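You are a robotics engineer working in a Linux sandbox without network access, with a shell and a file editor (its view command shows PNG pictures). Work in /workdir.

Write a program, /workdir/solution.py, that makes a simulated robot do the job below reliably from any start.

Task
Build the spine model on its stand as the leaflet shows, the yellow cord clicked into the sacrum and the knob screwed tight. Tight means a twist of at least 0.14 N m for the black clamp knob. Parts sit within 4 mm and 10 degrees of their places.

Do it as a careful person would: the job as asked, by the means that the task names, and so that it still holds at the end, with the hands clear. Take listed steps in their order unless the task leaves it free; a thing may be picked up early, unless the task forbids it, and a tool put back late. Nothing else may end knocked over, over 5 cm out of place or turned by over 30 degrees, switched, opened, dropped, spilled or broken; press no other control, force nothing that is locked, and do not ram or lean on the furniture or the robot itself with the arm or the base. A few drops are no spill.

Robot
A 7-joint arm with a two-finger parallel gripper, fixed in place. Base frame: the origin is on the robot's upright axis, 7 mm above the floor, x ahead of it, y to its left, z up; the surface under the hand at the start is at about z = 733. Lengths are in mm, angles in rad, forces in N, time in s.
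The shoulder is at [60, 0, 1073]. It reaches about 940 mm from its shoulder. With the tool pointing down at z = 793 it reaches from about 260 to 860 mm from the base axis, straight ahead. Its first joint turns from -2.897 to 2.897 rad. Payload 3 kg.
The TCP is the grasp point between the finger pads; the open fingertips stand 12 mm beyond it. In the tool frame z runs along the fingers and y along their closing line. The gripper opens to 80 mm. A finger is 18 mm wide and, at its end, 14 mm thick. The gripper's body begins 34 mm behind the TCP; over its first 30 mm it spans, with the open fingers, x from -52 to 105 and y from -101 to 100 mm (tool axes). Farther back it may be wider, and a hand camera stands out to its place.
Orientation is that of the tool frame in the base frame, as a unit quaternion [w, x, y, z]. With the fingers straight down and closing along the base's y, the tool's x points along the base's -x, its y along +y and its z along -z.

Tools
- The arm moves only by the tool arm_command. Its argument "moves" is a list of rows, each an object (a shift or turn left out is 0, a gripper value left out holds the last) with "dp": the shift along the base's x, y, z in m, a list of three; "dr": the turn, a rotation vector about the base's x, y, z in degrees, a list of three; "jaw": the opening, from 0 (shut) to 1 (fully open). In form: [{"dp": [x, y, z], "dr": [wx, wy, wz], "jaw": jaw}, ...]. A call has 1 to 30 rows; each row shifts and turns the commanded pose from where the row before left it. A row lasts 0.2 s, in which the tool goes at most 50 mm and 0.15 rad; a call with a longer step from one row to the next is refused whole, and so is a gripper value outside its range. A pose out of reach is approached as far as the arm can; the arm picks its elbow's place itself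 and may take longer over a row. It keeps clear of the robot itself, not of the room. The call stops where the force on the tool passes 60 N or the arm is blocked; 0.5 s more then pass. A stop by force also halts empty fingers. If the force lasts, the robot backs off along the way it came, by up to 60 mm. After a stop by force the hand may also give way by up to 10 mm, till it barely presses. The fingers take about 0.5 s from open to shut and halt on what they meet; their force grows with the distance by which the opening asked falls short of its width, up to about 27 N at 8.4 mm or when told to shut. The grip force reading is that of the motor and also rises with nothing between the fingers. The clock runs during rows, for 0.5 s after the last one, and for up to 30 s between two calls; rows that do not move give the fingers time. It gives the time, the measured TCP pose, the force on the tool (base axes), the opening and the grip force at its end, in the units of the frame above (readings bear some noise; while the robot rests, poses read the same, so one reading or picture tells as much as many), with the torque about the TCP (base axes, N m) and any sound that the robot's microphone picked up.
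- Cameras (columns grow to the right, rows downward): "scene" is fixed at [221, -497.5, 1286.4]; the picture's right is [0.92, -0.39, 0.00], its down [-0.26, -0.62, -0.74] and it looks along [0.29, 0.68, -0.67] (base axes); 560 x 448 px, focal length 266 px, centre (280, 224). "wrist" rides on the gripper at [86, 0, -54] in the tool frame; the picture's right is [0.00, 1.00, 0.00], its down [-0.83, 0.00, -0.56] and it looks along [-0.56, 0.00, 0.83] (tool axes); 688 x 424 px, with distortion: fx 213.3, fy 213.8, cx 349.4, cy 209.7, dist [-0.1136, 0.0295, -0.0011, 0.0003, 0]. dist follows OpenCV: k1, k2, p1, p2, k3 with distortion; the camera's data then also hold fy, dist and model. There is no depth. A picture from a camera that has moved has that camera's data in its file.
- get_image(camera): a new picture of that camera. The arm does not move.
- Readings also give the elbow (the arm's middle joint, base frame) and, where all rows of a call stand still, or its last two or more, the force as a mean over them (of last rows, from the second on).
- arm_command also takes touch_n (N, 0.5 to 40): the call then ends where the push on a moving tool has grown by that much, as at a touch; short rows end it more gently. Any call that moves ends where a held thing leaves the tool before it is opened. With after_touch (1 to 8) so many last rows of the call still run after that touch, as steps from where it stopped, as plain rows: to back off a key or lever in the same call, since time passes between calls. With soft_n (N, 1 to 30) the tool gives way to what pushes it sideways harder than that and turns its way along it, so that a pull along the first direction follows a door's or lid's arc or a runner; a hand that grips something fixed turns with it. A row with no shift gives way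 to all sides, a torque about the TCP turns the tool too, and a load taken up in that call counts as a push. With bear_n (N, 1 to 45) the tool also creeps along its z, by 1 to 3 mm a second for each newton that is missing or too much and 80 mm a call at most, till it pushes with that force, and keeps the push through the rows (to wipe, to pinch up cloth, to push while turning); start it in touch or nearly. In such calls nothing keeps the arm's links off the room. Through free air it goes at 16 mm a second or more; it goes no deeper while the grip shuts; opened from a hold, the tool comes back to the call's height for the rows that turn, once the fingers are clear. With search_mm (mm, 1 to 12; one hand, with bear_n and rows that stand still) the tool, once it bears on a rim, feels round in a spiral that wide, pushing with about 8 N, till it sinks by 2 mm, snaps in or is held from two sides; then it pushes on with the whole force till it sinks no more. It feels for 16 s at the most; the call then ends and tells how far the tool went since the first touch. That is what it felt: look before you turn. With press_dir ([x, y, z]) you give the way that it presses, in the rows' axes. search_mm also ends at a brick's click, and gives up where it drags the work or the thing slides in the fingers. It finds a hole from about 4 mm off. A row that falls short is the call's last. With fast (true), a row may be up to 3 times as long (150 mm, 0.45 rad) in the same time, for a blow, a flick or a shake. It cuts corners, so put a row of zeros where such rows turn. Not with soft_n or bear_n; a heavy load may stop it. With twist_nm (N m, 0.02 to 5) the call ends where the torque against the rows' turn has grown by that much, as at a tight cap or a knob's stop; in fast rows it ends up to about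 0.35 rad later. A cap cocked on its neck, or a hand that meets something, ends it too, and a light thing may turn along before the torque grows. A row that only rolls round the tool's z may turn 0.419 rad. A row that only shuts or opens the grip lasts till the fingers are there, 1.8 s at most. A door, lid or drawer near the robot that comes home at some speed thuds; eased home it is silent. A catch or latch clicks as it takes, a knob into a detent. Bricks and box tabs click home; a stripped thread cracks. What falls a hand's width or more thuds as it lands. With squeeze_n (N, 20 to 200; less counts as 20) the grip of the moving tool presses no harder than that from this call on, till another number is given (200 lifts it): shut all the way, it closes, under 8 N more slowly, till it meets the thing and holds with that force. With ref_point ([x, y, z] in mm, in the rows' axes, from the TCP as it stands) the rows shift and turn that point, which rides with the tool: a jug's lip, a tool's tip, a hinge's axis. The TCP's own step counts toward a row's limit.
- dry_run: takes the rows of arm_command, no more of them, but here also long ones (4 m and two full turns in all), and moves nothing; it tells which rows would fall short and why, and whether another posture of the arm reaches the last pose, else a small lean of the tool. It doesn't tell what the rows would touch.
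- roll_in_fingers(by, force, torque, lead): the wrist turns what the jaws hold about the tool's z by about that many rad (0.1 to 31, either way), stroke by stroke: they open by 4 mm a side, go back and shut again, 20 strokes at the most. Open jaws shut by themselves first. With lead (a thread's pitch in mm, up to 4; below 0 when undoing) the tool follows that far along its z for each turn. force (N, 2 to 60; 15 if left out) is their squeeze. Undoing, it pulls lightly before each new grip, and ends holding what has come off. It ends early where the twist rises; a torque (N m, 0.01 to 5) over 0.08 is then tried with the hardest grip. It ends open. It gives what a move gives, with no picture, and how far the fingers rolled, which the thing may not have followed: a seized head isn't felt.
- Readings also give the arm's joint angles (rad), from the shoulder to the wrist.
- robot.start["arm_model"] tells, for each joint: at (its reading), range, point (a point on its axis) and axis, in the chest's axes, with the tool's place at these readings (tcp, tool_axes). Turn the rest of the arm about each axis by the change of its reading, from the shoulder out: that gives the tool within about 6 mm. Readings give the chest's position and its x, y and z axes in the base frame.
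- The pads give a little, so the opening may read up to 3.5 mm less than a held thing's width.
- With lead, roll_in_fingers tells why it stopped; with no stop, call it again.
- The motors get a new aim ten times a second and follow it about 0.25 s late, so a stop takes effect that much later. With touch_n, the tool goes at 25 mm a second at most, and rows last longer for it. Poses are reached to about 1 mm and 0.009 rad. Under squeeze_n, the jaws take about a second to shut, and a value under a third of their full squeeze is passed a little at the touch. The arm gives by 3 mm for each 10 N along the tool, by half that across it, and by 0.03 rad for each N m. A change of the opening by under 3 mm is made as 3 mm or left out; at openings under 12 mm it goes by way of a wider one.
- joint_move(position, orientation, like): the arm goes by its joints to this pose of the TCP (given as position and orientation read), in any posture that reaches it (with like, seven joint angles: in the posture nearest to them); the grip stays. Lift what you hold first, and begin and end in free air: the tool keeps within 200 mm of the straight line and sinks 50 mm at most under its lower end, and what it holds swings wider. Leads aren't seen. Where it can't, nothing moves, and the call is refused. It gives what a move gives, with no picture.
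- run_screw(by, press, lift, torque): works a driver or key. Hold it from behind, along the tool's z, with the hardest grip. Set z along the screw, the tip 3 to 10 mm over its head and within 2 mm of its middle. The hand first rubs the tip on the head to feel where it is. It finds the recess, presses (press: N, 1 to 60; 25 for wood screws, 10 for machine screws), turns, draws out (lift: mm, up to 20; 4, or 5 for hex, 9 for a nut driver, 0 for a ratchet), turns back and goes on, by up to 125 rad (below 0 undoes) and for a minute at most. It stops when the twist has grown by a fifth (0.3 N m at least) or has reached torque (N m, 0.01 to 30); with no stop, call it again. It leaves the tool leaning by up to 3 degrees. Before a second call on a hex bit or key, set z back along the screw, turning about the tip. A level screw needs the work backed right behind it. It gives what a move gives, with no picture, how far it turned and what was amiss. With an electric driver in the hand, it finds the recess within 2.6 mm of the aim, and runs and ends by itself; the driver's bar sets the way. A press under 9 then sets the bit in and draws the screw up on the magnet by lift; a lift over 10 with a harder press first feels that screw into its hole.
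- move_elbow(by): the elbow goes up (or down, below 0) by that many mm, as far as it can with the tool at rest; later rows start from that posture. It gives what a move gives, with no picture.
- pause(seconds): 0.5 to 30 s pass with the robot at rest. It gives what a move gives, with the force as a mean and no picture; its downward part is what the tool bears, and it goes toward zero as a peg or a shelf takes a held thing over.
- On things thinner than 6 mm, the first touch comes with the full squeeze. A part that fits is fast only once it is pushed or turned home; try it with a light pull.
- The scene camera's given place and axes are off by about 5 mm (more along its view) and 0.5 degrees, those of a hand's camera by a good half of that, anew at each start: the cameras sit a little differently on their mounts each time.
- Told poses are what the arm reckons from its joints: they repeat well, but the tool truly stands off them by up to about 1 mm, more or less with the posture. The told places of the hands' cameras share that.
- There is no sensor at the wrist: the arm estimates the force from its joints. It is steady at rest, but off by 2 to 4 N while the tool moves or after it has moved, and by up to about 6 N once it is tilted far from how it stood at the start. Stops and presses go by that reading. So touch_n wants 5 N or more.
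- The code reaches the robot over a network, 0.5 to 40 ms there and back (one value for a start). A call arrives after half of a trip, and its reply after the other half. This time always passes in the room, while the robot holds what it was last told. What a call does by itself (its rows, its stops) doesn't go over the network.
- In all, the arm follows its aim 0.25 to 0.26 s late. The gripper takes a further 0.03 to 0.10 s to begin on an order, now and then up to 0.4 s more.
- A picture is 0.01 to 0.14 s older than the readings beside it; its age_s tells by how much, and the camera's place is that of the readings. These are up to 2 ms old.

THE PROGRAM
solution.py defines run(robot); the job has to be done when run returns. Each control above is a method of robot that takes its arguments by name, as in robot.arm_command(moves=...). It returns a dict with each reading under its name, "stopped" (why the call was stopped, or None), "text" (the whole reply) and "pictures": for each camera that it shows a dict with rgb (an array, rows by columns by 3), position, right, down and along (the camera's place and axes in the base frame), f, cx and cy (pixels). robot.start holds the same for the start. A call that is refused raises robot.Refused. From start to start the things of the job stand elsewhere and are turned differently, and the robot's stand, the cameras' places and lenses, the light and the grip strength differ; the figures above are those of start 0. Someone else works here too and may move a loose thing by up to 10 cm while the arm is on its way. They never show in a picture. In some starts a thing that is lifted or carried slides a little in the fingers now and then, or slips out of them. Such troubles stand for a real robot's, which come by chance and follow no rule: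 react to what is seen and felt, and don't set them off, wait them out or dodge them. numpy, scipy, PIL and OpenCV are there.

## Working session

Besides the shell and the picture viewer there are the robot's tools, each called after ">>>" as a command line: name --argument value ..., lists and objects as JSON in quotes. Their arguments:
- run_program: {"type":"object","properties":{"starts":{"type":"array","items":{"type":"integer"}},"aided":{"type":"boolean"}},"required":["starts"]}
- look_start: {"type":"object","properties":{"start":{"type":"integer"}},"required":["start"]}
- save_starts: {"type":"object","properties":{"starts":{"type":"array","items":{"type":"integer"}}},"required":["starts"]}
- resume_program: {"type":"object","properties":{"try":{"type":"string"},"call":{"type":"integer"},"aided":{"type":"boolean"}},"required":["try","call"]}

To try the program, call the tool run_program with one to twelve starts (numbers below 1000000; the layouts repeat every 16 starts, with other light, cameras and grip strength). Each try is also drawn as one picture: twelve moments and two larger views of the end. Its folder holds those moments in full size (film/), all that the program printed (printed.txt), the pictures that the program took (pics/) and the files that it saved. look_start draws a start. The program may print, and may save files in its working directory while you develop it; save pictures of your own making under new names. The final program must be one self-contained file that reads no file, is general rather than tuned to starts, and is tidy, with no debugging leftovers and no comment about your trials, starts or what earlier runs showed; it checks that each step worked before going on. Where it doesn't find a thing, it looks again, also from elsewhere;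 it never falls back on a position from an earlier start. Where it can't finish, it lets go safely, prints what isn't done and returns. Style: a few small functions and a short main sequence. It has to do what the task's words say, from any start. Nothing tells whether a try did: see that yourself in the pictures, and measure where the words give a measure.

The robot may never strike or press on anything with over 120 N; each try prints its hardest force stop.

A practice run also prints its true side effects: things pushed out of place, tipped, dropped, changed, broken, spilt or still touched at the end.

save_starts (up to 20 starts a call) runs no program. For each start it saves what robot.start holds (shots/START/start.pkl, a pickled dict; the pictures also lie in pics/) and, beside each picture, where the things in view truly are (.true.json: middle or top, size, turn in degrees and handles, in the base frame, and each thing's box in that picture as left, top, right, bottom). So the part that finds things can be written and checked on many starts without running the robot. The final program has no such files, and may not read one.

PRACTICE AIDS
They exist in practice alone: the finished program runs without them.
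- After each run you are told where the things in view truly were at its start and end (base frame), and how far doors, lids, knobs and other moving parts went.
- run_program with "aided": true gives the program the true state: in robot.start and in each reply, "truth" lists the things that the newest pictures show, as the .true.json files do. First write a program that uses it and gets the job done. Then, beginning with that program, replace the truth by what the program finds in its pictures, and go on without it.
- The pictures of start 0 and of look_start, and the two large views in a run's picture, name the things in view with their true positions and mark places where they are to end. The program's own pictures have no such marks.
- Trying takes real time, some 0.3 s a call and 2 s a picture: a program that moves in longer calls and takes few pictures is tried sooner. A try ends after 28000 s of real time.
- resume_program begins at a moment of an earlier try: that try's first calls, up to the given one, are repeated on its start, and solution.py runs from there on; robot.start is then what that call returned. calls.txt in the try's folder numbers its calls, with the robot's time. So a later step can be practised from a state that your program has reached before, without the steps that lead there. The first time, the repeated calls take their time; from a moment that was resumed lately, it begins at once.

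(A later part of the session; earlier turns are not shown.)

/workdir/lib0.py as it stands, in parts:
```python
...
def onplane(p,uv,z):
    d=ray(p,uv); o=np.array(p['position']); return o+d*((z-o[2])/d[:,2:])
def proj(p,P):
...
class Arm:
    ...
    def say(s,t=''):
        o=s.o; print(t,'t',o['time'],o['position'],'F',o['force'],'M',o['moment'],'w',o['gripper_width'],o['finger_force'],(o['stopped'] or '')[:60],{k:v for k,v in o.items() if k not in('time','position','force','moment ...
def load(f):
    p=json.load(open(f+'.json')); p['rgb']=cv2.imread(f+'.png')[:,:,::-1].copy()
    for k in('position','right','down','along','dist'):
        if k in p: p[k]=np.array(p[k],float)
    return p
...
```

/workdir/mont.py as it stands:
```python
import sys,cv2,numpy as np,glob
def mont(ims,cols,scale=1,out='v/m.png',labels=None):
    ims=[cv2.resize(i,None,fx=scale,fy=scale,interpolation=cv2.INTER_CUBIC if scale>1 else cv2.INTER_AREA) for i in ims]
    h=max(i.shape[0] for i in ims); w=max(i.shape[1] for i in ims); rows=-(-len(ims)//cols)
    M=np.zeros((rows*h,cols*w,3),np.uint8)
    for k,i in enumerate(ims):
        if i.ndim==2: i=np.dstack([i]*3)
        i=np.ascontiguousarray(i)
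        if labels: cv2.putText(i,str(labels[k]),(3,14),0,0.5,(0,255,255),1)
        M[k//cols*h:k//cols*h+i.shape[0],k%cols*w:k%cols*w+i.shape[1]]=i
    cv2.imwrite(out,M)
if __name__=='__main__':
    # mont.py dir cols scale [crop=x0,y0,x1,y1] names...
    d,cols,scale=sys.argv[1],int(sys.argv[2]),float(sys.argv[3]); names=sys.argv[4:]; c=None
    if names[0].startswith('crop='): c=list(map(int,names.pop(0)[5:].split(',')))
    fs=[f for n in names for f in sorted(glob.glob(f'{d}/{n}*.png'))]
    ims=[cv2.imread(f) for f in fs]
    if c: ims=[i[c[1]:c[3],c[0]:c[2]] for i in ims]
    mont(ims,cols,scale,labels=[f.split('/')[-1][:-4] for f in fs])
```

View /workdir/v/m.png

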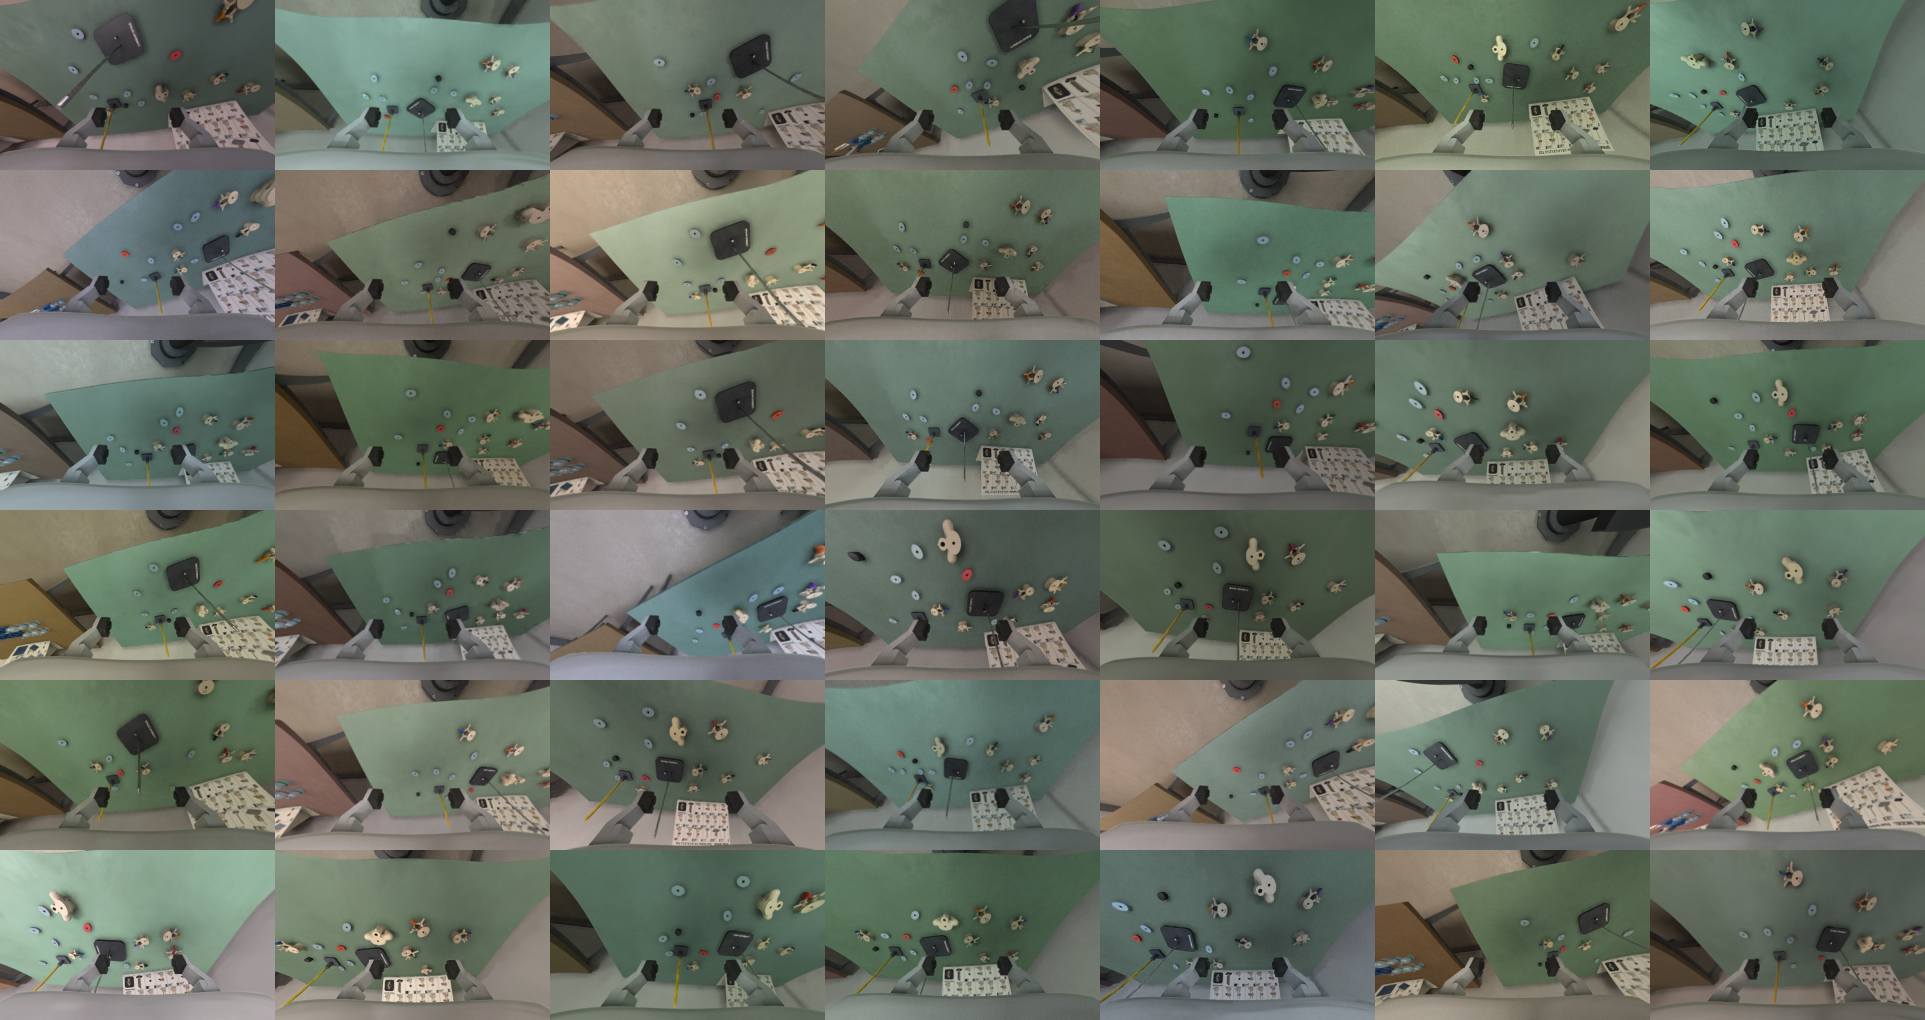

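```bash
cd /workdir; mkdir -p src; cat > src/a_head.py <<'E'
"""Build the spine model: sacrum, cord, six discs and six vertebrae in turn, then the knob.

Lengths are in mm and angles in degrees (joint angles in rad). Poses are 4 x 4 matrices.
A part's frame sits in the middle of its top face, on its rod hole, with y toward the cord.
Sizes are those of the nominal kit; the kit's scale and the table's height are measured.
"""
from dataclasses import dataclass, field
from itertools import product

import cv2
import numpy as np
from scipy import ndimage
from scipy.optimize import least_squares
from scipy.spatial.transform import Rotation

# The leaflet's steps 2 to 16.
ORDER = ["sacrum", "cord", "grey disc", "L5", "red disc", "L4", "grey disc", "L3",
         "grey disc", "L2", "grey disc", "L1", "grey disc", "T12", "knob"]
HEIGHT = {"sacrum": 50.0, "cord": 230.0, "disc": 10.0, "vertebra": 26.0, "knob": 18.0,
          "stand": 16.0}
OVAL = {"grey disc": (23.0, 16.0), "red disc": (23.0, 16.0), "sacrum": (28.0, 18.5),
        "L5": (27.0, 18.0), "L4": (25.5, 17.5), "L3": (24.5, 17.0), "L2": (23.0, 17.0),
        "L1": (22.0, 16.5), "T12": (20.5, 16.0), "vertebra": (24.0, 17.0), "knob": (13.7, 13.7)}
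VERTEBRAE = ["L5", "L4", "L3", "L2", "L1", "T12"]
ROD_HEIGHT, ROD_RADIUS, CORD_RADIUS, CORD_OFFSET = 294.0, 3.0, 5.0, 28.0
UP = np.array([0.0, 0.0, 1.0])


class Trouble(Exception):
    """A step did not work out."""


# ---------------------------------------------------------------- geometry

def turn(axis, degrees):
    return Rotation.from_euler(axis, degrees, degrees=True).as_matrix()


def pose_of(position, rotation):
    pose = np.eye(4)
    pose[:3, :3], pose[:3, 3] = rotation, position
    return pose


def upright(position, yaw):
    return pose_of(position, turn("z", yaw))


def hand_pose(position, yaw, lean=0.0):
    """Fingers down, the camera looking toward yaw; a positive lean raises the camera."""
    return pose_of(position, turn("z", yaw) @ turn("y", 180 + lean))


def shifted(pose, shift):
    return pose_of(pose[:3, 3] + shift, pose[:3, :3])


def place(pose, points):
    return np.asarray(points, float) @ pose[:3, :3].T + pose[:3, 3]


def bearing(vector):
    return np.degrees(np.arctan2(vector[1], vector[0]))


def wrap(angle, period=360.0):
    return (angle + period / 2) % period - period / 2


def unit(vectors):
    return vectors / np.maximum(np.linalg.norm(vectors, axis=-1, keepdims=True), 1e-9)


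def apart(a, b):
    """Horizontal distance."""
    return float(np.hypot(a[0] - b[0], a[1] - b[1]))


def circle(count):
    angles = np.arange(count) * 2 * np.pi / count
    return np.stack([np.cos(angles), np.sin(angles), 0 * angles], -1)


def difference(start, goal):
    """Shift and rotation vector from one pose to another, also for stacks of poses."""
    rotation = goal[..., :3, :3] @ np.swapaxes(start[..., :3, :3], -1, -2)
    return goal[..., :3, 3] - start[..., :3, 3], Rotation.from_matrix(rotation).as_rotvec()


def poses_between(start, goal, count):
    shift, twist = difference(start, goal)
    return np.array([pose_of(start[:3, 3] + shift * t,
                             Rotation.from_rotvec(twist * t).as_matrix() @ start[:3, :3])
                     for t in np.linspace(0, 1, count)])


E
cat > src/b_kin.py <<'E'
# ---------------------------------------------------------------- the arm's shape

# Per joint: link length, offset and twist, then the sign and zero of its reading.
CHAIN = [(0, 0, 0, 1, 0), (0, 0, -90, 1, 0), (0, 316, 90, 1, 0), (82.5, 0, 90, -1, 0),
         (-82.5, 384, -90, 1, 0), (0, 0, 90, -1, np.pi), (88, 207, 90, 1, np.pi)]
LINKS = [pose_of(turn("x", twist) @ [length, 0, offset], turn("x", twist))
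         for length, offset, twist, _, _ in CHAIN]
# Balls (x, y, z, radius) that cover the elbow, the forearm, the wrist and the hand.
BALLS = {
    3: [(0, 0, -55, 75), (0, 0, 55, 75), (-82, 70, 0, 72)],
    4: [(0, 0, -280, 70), (0, 0, -220, 68), (0, 50, -180, 58), (0, 80, -130, 48),
        (0, 88, -90, 48), (0, 92, -50, 48), (0, 80, 0, 62), (0, 30, 0, 62)],
    5: [(0, 0, 8, 60), (45, 0, 0, 56), (88, 35, 0, 54), (88, -15, 0, 54)],
    6: [(0, 0, -175, 50), (0, 0, -135, 50), (0, -62, -122, 30), (92, 0, -64, 29),
        (40, 0, -100, 14), (62, 0, -100, 14), (84, 0, -95, 16)]
       + [(-38, y, z, 14) for y in (-8, 8) for z in (-59, -80, -100)]
       + [(x, y, -44, 10) for x in (-9, 9) for y in range(-91, 92, 14)]
       + [(0, y, z, 19) for y in range(-84, 85, 21) for z in (-62, -82)],
}


def finger_balls(opening):
    return [(0, side * (opening / 2 + out), z, radius) for side in (-1, 1)
            for out, z, radius in ((7, 3, 9), (12, -10, 11), (18, -24, 12))]


class Chain:
    """Kinematics of the arm, for many sets of joint angles at once."""

    def __init__(self, start):
        model = start["arm_model"]
        chest = pose_of(start["chest position"], np.array(start["chest axes"]).T)
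        self.shoulder = place(chest, model["point"][0])
        self.low, self.high = (np.array(model["range"]) + [0.06, -0.06]).T
        self.low[3] = 0.56  # the elbow stays a little short of stretched

    def frames(self, joints):
        frame, frames = upright(self.shoulder, 0), []
        for link, (*_, sign, zero), reading in zip(LINKS, CHAIN, joints.T):
            angle = sign * reading + zero
            spin = np.tile(np.eye(4), (len(joints), 1, 1))
            spin[:, 0, 0] = spin[:, 1, 1] = np.cos(angle)
            spin[:, 1, 0], spin[:, 0, 1] = np.sin(angle), -np.sin(angle)
            frame = frame @ link @ spin
            frames.append(frame)
        return np.stack(frames, 1)

    def solve(self, joints, goals, rounds=8, swivel=1.0):
        """The joint angles nearest to the given ones at the goals, and which got there."""
        freedom = np.array([1, 1, swivel, 1, 1, 1, 1])[:, None]
        for _ in range(rounds):
            frames = self.frames(joints)
            shift, twist = difference(frames[:, 6], goals)
            error = np.hstack([shift / 1000, twist])
            reached = np.abs(error).max(1) < 5e-4
            if reached.all():
                break
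            axes, levers = frames[:, :, :3, 2], frames[:, 6:, :3, 3] - frames[:, :, :3, 3]
            effect = np.concatenate([np.cross(axes, levers / 1000), axes], -1)
            normal = np.swapaxes(effect, 1, 2) @ (freedom * effect) + 1e-6 * np.eye(6)
            step = ((freedom * effect) @ np.linalg.solve(normal, error[..., None]))[..., 0]
            step /= np.maximum(1, np.abs(step).max(1, keepdims=True) / 0.35)
            joints = np.clip(joints + step, self.low, self.high)
        return joints, reached

    def postures(self, goal, swivels):
        """Joint angles that reach a pose, with the elbow swung aside by these amounts."""
        azimuth = np.radians(bearing(goal[:3, 3] - self.shoulder))
        roll = azimuth - np.radians(bearing(goal[:3, 1]) - 90)
        middle = (self.low[6] + self.high[6]) / 2
        roll = middle + wrap(roll - middle, 2 * np.pi)
        seeds = np.array([[azimuth - 0.7 * s, 0.5, s, 1.7, 0, 0.9, roll] for s in swivels])
        joints, reached = self.solve(seeds, goal, rounds=25, swivel=0.0)
        return joints[reached]

    def follow(self, joints, paths):
        """Joint angles along paths of poses, and which paths can be followed."""
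        steps, possible = [], True
        for goals in np.swapaxes(paths, 0, 1):
            joints, reached = self.solve(joints, goals)
            possible = possible & reached
            steps.append(joints)
        return np.stack(steps, 1), possible

    def clearance(self, paths, posts, carried):
        """Per path of joint angles, the least gap to upright posts (x, y, radius, top)."""
        frames = self.frames(paths.reshape(-1, 7))
        centres, radii = [], []
        for link, balls in BALLS.items():
            balls = np.array(balls + carried if link == 6 else balls, float)
            centres.append(np.einsum("nij,kj->nki", frames[:, link, :3, :3], balls[:, :3])
                           + frames[:, link, None, :3, 3])
            radii.append(balls[:, 3])
        x, y, z = np.concatenate(centres, 1).astype(np.float32).transpose(2, 0, 1)[..., None]
        posts = np.asarray(posts, np.float32)
        aside = np.maximum(np.sqrt((x - posts[:, 0]) ** 2 + (y - posts[:, 1]) ** 2) - posts[:, 2], 0)
        gaps = np.sqrt((aside ** 2 + np.maximum(z - posts[:, 3], 0) ** 2).min(-1))
        return (gaps - np.concatenate(radii)).reshape(len(paths), -1).min(1)


E
cat > src/c_vis.py <<'E'
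# ---------------------------------------------------------------- pictures

class Picture:
    """A hand camera picture in log colours: red over green, blue over green, brightness."""

    def __init__(self, data, tool, opening, mount):
        self.data, self.tool, self.mount = data, tool, mount
        axes = np.array([data["right"], data["down"], data["along"]], float).T
        self.told = pose_of(data["position"], axes)
        rgb = cv2.GaussianBlur(np.asarray(data["rgb"], np.float32), (0, 0), 0.6)
        self.grey = rgb.mean(-1)
        red, green, blue = np.log(rgb + 4).transpose(2, 0, 1)
        self.colour = np.dstack([red - green, blue - green, (red + green + blue) / 3])
        self.rgb = rgb
        self.free = self.not_hand(opening)

    @property
    def camera(self):
        """The camera's pose, corrected by the error of its mount as far as it is known."""
        return self.told @ self.mount

    def not_hand(self, opening):
        mask = np.ones(self.grey.shape, np.float32)
        mask[int(self.project(place(self.tool, [20, 0, -31]))[1]):] = 0
        for side in (-1, 1):
            corners = [(x, side * (opening / 2 + out), z) for x in (-13, 13)
                       for out, z in ((-2, 15), (19, 15), (36, -15), (36, -34), (-2, -34))]
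            outline = cv2.convexHull(self.project(place(self.tool, corners)).astype(np.int32))
            cv2.fillConvexPoly(mask, outline, 0)
        return mask

    def project(self, points):
        camera, data = self.camera, self.data
        local = (np.asarray(points, float) - camera[:3, 3]) @ camera[:3, :3]
        x, y = np.moveaxis(np.clip(local[..., :2] / np.maximum(local[..., 2:], 1), -4, 4), -1, 0)
        k1, k2, p1, p2, k3 = data.get("dist", np.zeros(5))
        r2 = x * x + y * y
        gain = 1 + r2 * (k1 + r2 * (k2 + r2 * k3))
        u = x * gain + 2 * p1 * x * y + p2 * (r2 + 2 * x * x)
        v = y * gain + 2 * p2 * x * y + p1 * (r2 + 2 * y * y)
        return np.stack([data["f"] * u + data["cx"], data.get("fy", data["f"]) * v + data["cy"]], -1)

    def sample(self, image, points):
        """An image's values at rows of points in the room, and which of those are in view."""
        pixels = self.project(points).astype(np.float32)
        values = cv2.remap(image, pixels, None, cv2.INTER_CUBIC, borderMode=cv2.BORDER_REPLICATE)
        return values, cv2.remap(self.free, pixels, None, cv2.INTER_NEAREST) > 0


class Grid:
    """A level square of points, to look at pictures from straight above."""

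    def __init__(self, centre, half, step):
        self.step = step
        ticks = np.arange(-round(half / step), round(half / step) + 1) * step
        x, y = np.meshgrid(ticks, ticks)
        self.points = np.dstack([x, y, 0 * x]) + centre
        self.radius = np.hypot(x, y)

    def merge(self, pictures, images):
        """The mean of one image per picture, in favour of the steepest views."""
        total, weights = 0.0, 1e-9
        for picture, image in zip(pictures, images):
            values, seen = picture.sample(image.astype(np.float32), self.points)
            weight = seen * np.abs(unit(picture.camera[:3, 3] - self.points)[..., 2]) ** 8
            total, weights = total + values * weight, weights + weight
        return total / weights


def colour_mask(picture, table, name):
    """Where a picture has the named colour; colours are judged against the table's."""
    red, blue, light = (picture.colour - table).transpose(2, 0, 1)
    tinted = np.hypot(cv2.blur(red, (3, 3)), cv2.blur(blue, (3, 3))) > 0.085
    if name == "table":
        return ~tinted
    bare = (~tinted * picture.free).astype(np.float32)
    light = light - (cv2.blur(light * bare, (121, 121)) + 1e-3 * np.median(light)) / (
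        cv2.blur(bare, (121, 121)) + 1e-3)
    masks = {"bone": (red > 0.12) & (red < 0.5) & (red - blue > 0.07) & (blue > -0.3) & (light > -0.12),
             "grey": (blue > 0.065) & (blue - red > 0.02) & (light > -0.12),
             "red": (red > 0.55) & (blue > -0.3),
             "yellow": (blue < -0.4) & (red > 0.12) & (red < 0.6),
             "dark": (light < -0.35) & (red + blue > 0.08)}
    return masks[name]


def filled(mask, area):
    """The mask without its holes of less than that many cells."""
    labels, _ = ndimage.label(~mask)
    return mask | (np.bincount(labels.ravel()) < area)[labels]


def largest(mask):
    labels, count = ndimage.label(mask)
    if not count:
        raise Trouble("the pictures do not show what was looked for")
    return labels == 1 + np.argmax(np.bincount(labels.ravel())[1:])


def blobs(grid, mask):
    """Middle, inner radius and area of each patch that is thicker than a bone's spurs."""
    depth = ndimage.distance_transform_edt(filled(mask, 170 / grid.step ** 2)) * grid.step
    labels, count = ndimage.label(ndimage.distance_transform_edt(depth < 9) * grid.step < 9)
    for label in range(1, count + 1 if depth.max() >= 9 else 0):
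        inside = labels == label
        radius = depth[inside].max()
        core = inside & (depth > radius - 2.5)
        yield grid.points[core].mean(0), radius, inside.sum() * grid.step ** 2


def find_hole(picture, guess, reach, radius=3.7):
    """The middle of the dark hole in a level face near the guess, or None."""
    grid = Grid(guess, reach + radius + 6, 0.25)
    grey, seen = picture.sample(picture.grey, grid.points)
    spot = Grid(np.zeros(3), radius + 4, grid.step).radius
    core, ring = (spot < radius - 0.7) * 1.0, ((spot > radius + 1) & (spot < radius + 4)) * 1.0
    inner, outer, square = (cv2.filter2D(image, -1, kernel / kernel.sum())
                            for image, kernel in ((grey, core), (grey, ring), (grey ** 2, ring)))
    score = (outer - inner - np.sqrt(np.maximum(square - outer ** 2, 0))) / (outer + 1)
    best = np.unravel_index(np.argmax(score * seen * (grid.radius <= reach)), score.shape)
    if score[best] < 0.08 or not seen[best] or grid.radius[best] > reach:
        return None
    darkness = np.clip(((outer[best] - grey) / (outer[best] - inner[best]) - 0.3) / 0.3, 0, 1)
    centre = grid.points[best]
    for _ in range(3):
        weight = darkness * (np.linalg.norm(grid.points - centre, axis=-1) < radius + 1.3)
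        centre = np.tensordot(weight, grid.points, 2) / weight.sum()
    return centre


def edge_profiles(picture, points, normals, offsets):
    """How sharply the colour changes at these offsets across an outline; 0 where hidden."""
    lines = points[:, None] + normals[:, None] * np.asarray(offsets)[:, None]
    per_mm = np.linalg.norm(picture.project(points + normals) - picture.project(points), axis=-1)
    half = (normals * 0.7 / np.maximum(per_mm, 0.1)[:, None])[:, None]
    (inner, seen), (outer, also) = (picture.sample(picture.rgb, lines + s * half) for s in (-1, 1))
    return np.linalg.norm(inner - outer, axis=-1) * (seen & also).all(1, keepdims=True)


def outline_score(pictures, model, values):
    """How much of an edge there is, on average, along a model's outline."""
    return np.mean([np.sqrt(edge_profiles(picture, *model(values, picture), [0.0])).mean()
                    for picture in pictures])


def fit_outline(pictures, model, values, free, reaches=(3.0, 1.5, 1.0)):
    """Adjust the free values till the model's outline lies on the edges in the pictures.

    Returns the values and the share of the visible outline that found its edge."""
    values = np.array(values, float)

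    def changed(numbers):
        trial = values.copy()
        trial[free] = numbers
        return trial

    def misses(numbers):
        return np.concatenate([
            ((picture.project(model(changed(numbers), picture)[0]) - pixels) * across).sum(1)[found]
            for picture, (pixels, across, found, _) in zip(pictures, edges)])

    for reach in reaches:
        edges = [nearest_edges(picture, *model(values, picture), reach) for picture in pictures]
        if sum(found.sum() for _, _, found, _ in edges) < 12:
            return values, 0.0
        result = least_squares(misses, values[free], loss="cauchy", f_scale=0.4, x_scale="jac",
                               diff_step=None, max_nfev=12)
        values = changed(result.x)
    return values, (np.abs(result.fun) < 0.8).sum() / sum(seen.sum() for *_, seen in edges)


def nearest_edges(picture, points, normals, reach):
    """The strongest edge across each point of an outline, as pixels and pixel normals."""
    pixel_size = np.linalg.norm(points - picture.camera[:3, 3], axis=1).min() / picture.data["f"]
    offsets = np.linspace(-1, 1, 41) * max(reach, 1.5 * pixel_size)
    profiles = ndimage.gaussian_filter1d(edge_profiles(picture, points, normals, offsets), 1.5)
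    best, seen = profiles.argmax(1), profiles.max(1) > 0
    found = (profiles.max(1) > 4) & (best > 0) & (best < len(offsets) - 1)
    along = np.gradient(picture.project(points), axis=0)
    return (picture.project(points + normals * offsets[best, None]),
            unit(along[:, ::-1] * [1, -1]), found, seen)


def flat_model(points, normals):
    """A level outline; its values are x, y, z, yaw and scale."""
    def model(values, _picture):
        pose = upright(values[:3], values[3])
        return place(pose, points * values[4]), normals @ pose[:3, :3].T
    return model


def oval_model(name):
    wide, deep = OVAL[name]
    return flat_model(circle(72) * [wide, deep, 0], unit(circle(72) * [deep, wide, 0]))


def plate_model():
    """The stand's rounded plate, about the foot of its rod."""
    rim = circle(120) * 110
    core = np.clip(rim, [-50, -45, 0], [50, 45, 0])
    return flat_model(core + 25 * unit(rim - core) + [0, 10, 0], unit(rim - core))


def pole_model(radius, depths):
    """Both flanks of a pole at these depths under its tip; values: the tip, and its slopes."""
    def model(values, picture):
        axis = values[:3] - np.outer(depths, [values[3], values[4], 1.0])
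        side = unit(np.cross(UP, values[:3] - picture.camera[:3, 3]))
        normals = np.repeat([side, -side], len(depths), axis=0)
        return np.vstack([axis, axis[::-1]]) + radius * normals, normals
    return model


E
cat > tv1.py <<'E'
import glob,sys,time
exec(''.join(open(f).read() for f in sorted(glob.glob('src/[abc]_*.py'))))
from lib0 import load
from mont import mont
CAM=pose_of([86.5,0,-54.5],np.array([[0,1,0],[-.8268,0,-.5625],[-.5625,0,.8268]]).T)
def P(f,opening=80,mount=None):
    d=load(f[:-4]); told=pose_of(d['position'],np.array([d['right'],d['down'],d['along']]).T)
    return Picture(d,told@np.linalg.inv(CAM),opening,np.eye(4) if mount is None else mount)
if __name__=='__main__':
  ims=[]
  for r in sys.argv[1:]:
    pics=[P(f) for f in sorted(glob.glob(f'runs/{r}/pics/*wrist.png'))]
    t=time.time()
    table=np.median(pics[1].colour[40:250,200:500].reshape(-1,3),0)
    g=Grid([550,0,755],900,2.0); out=np.zeros(g.radius.shape+(3,),np.uint8)
    for n,c in (('table',(0,70,0)),('bone',(200,220,220)),('grey',(255,150,50)),('red',(0,0,255)),('dark',(150,0,150)),('yellow',(0,255,255))):
        m=g.merge(pics,[colour_mask(p,table,n) for p in pics])>.5; out[m]=c
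        if n in('bone','grey','red','dark'): print(n,[(int(c[0]),int(c[1]),int(r),int(a)) for c,r,a in blobs(g,m)])
    print(time.time()-t); ims.append(out[:,200:780])
    ims.append(np.vstack([(p.rgb[:,:,::-1]*(0.5+0.5*p.free[...,None])).astype(np.uint8) for p in pics[:2]])[:,50:630])
  mont(ims,4,0.8)
E
python tv1.py 008_start0 008_start3
```

```text
bone [(154, -838, 328, 339620), (513, -672, 13, 1556), (-197, -593, 14, 736), (1006, -549, 22, 2360), (-26, 898, 278, 771372), (868, -196, 17, 1856), (705, 93, 24, 4520), (717, 240, 21, 2144), (356, 288, 17, 1576), (62, 423, 102, 55328), (632, 360, 17, 1412), (339, 465, 17, 1256), (680, 600, 19, 2100), (708, 578, 10, 276)]
grey [(577, -304, 17, 1296), (737, -257, 18, 1252), (442, -228, 17, 1220), (716, -68, 17, 1308), (786, 1, 16, 1232)]
red [(523, 133, 16, 1084)]
dark [(-230, -860, 16, 4732), (694, -740, 108, 98804), (955, -567, 18, 2896), (262, -240, 43, 12112), (299, -164, 24, 2808), (786, -148, 32, 4440), (537, -106, 18, 4216), (804, -87, 12, 528), (898, 223, 16, 1380), (180, 304, 34, 9504), (1057, 875, 10, 276)]
3.275883436203003
bone [(-21, -695, 242, 288760), (471, -899, 85, 30356), (1127, -805, 78, 65472), (1235, -339, 149, 489604), (228, -231, 22, 6332), (238, 110, 34, 13080), (703, 58, 10, 276), (674, 78, 18, 1720), (488, 245, 18, 1748), (662, 291, 19, 1780), (51, 504, 170, 163216), (763, 332, 18, 1712), (476, 435, 21, 3804), (698, 570, 22, 2444), (550, 611, 17, 1468), (112, 899, 191, 116668), (706, 899, 20, 4084)]
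grey [(622, -223, 17, 1408), (380, -147, 16, 1232), (478, 24, 17, 1328), (586, 126, 18, 1388), (507, 164, 17, 1320)]
red [(567, 8, 16, 1176)]
dark [(696, -786, 105, 150640), (796, -899, 11, 388), (338, -697, 16, 3036), (180, -306, 28, 6780), (233, -73, 26, 6232), (905, -101, 11, 468), (737, -64, 20, 2320), (830, 97, 64, 18800), (221, 302, 64, 18536), (974, 286, 10, 348), (886, 310, 11, 520), (939, 312, 11, 680), (131, 314, 10, 276), (923, 347, 14, 1984), (-269, 703, 28, 20724)]
2.9807584285736084
```

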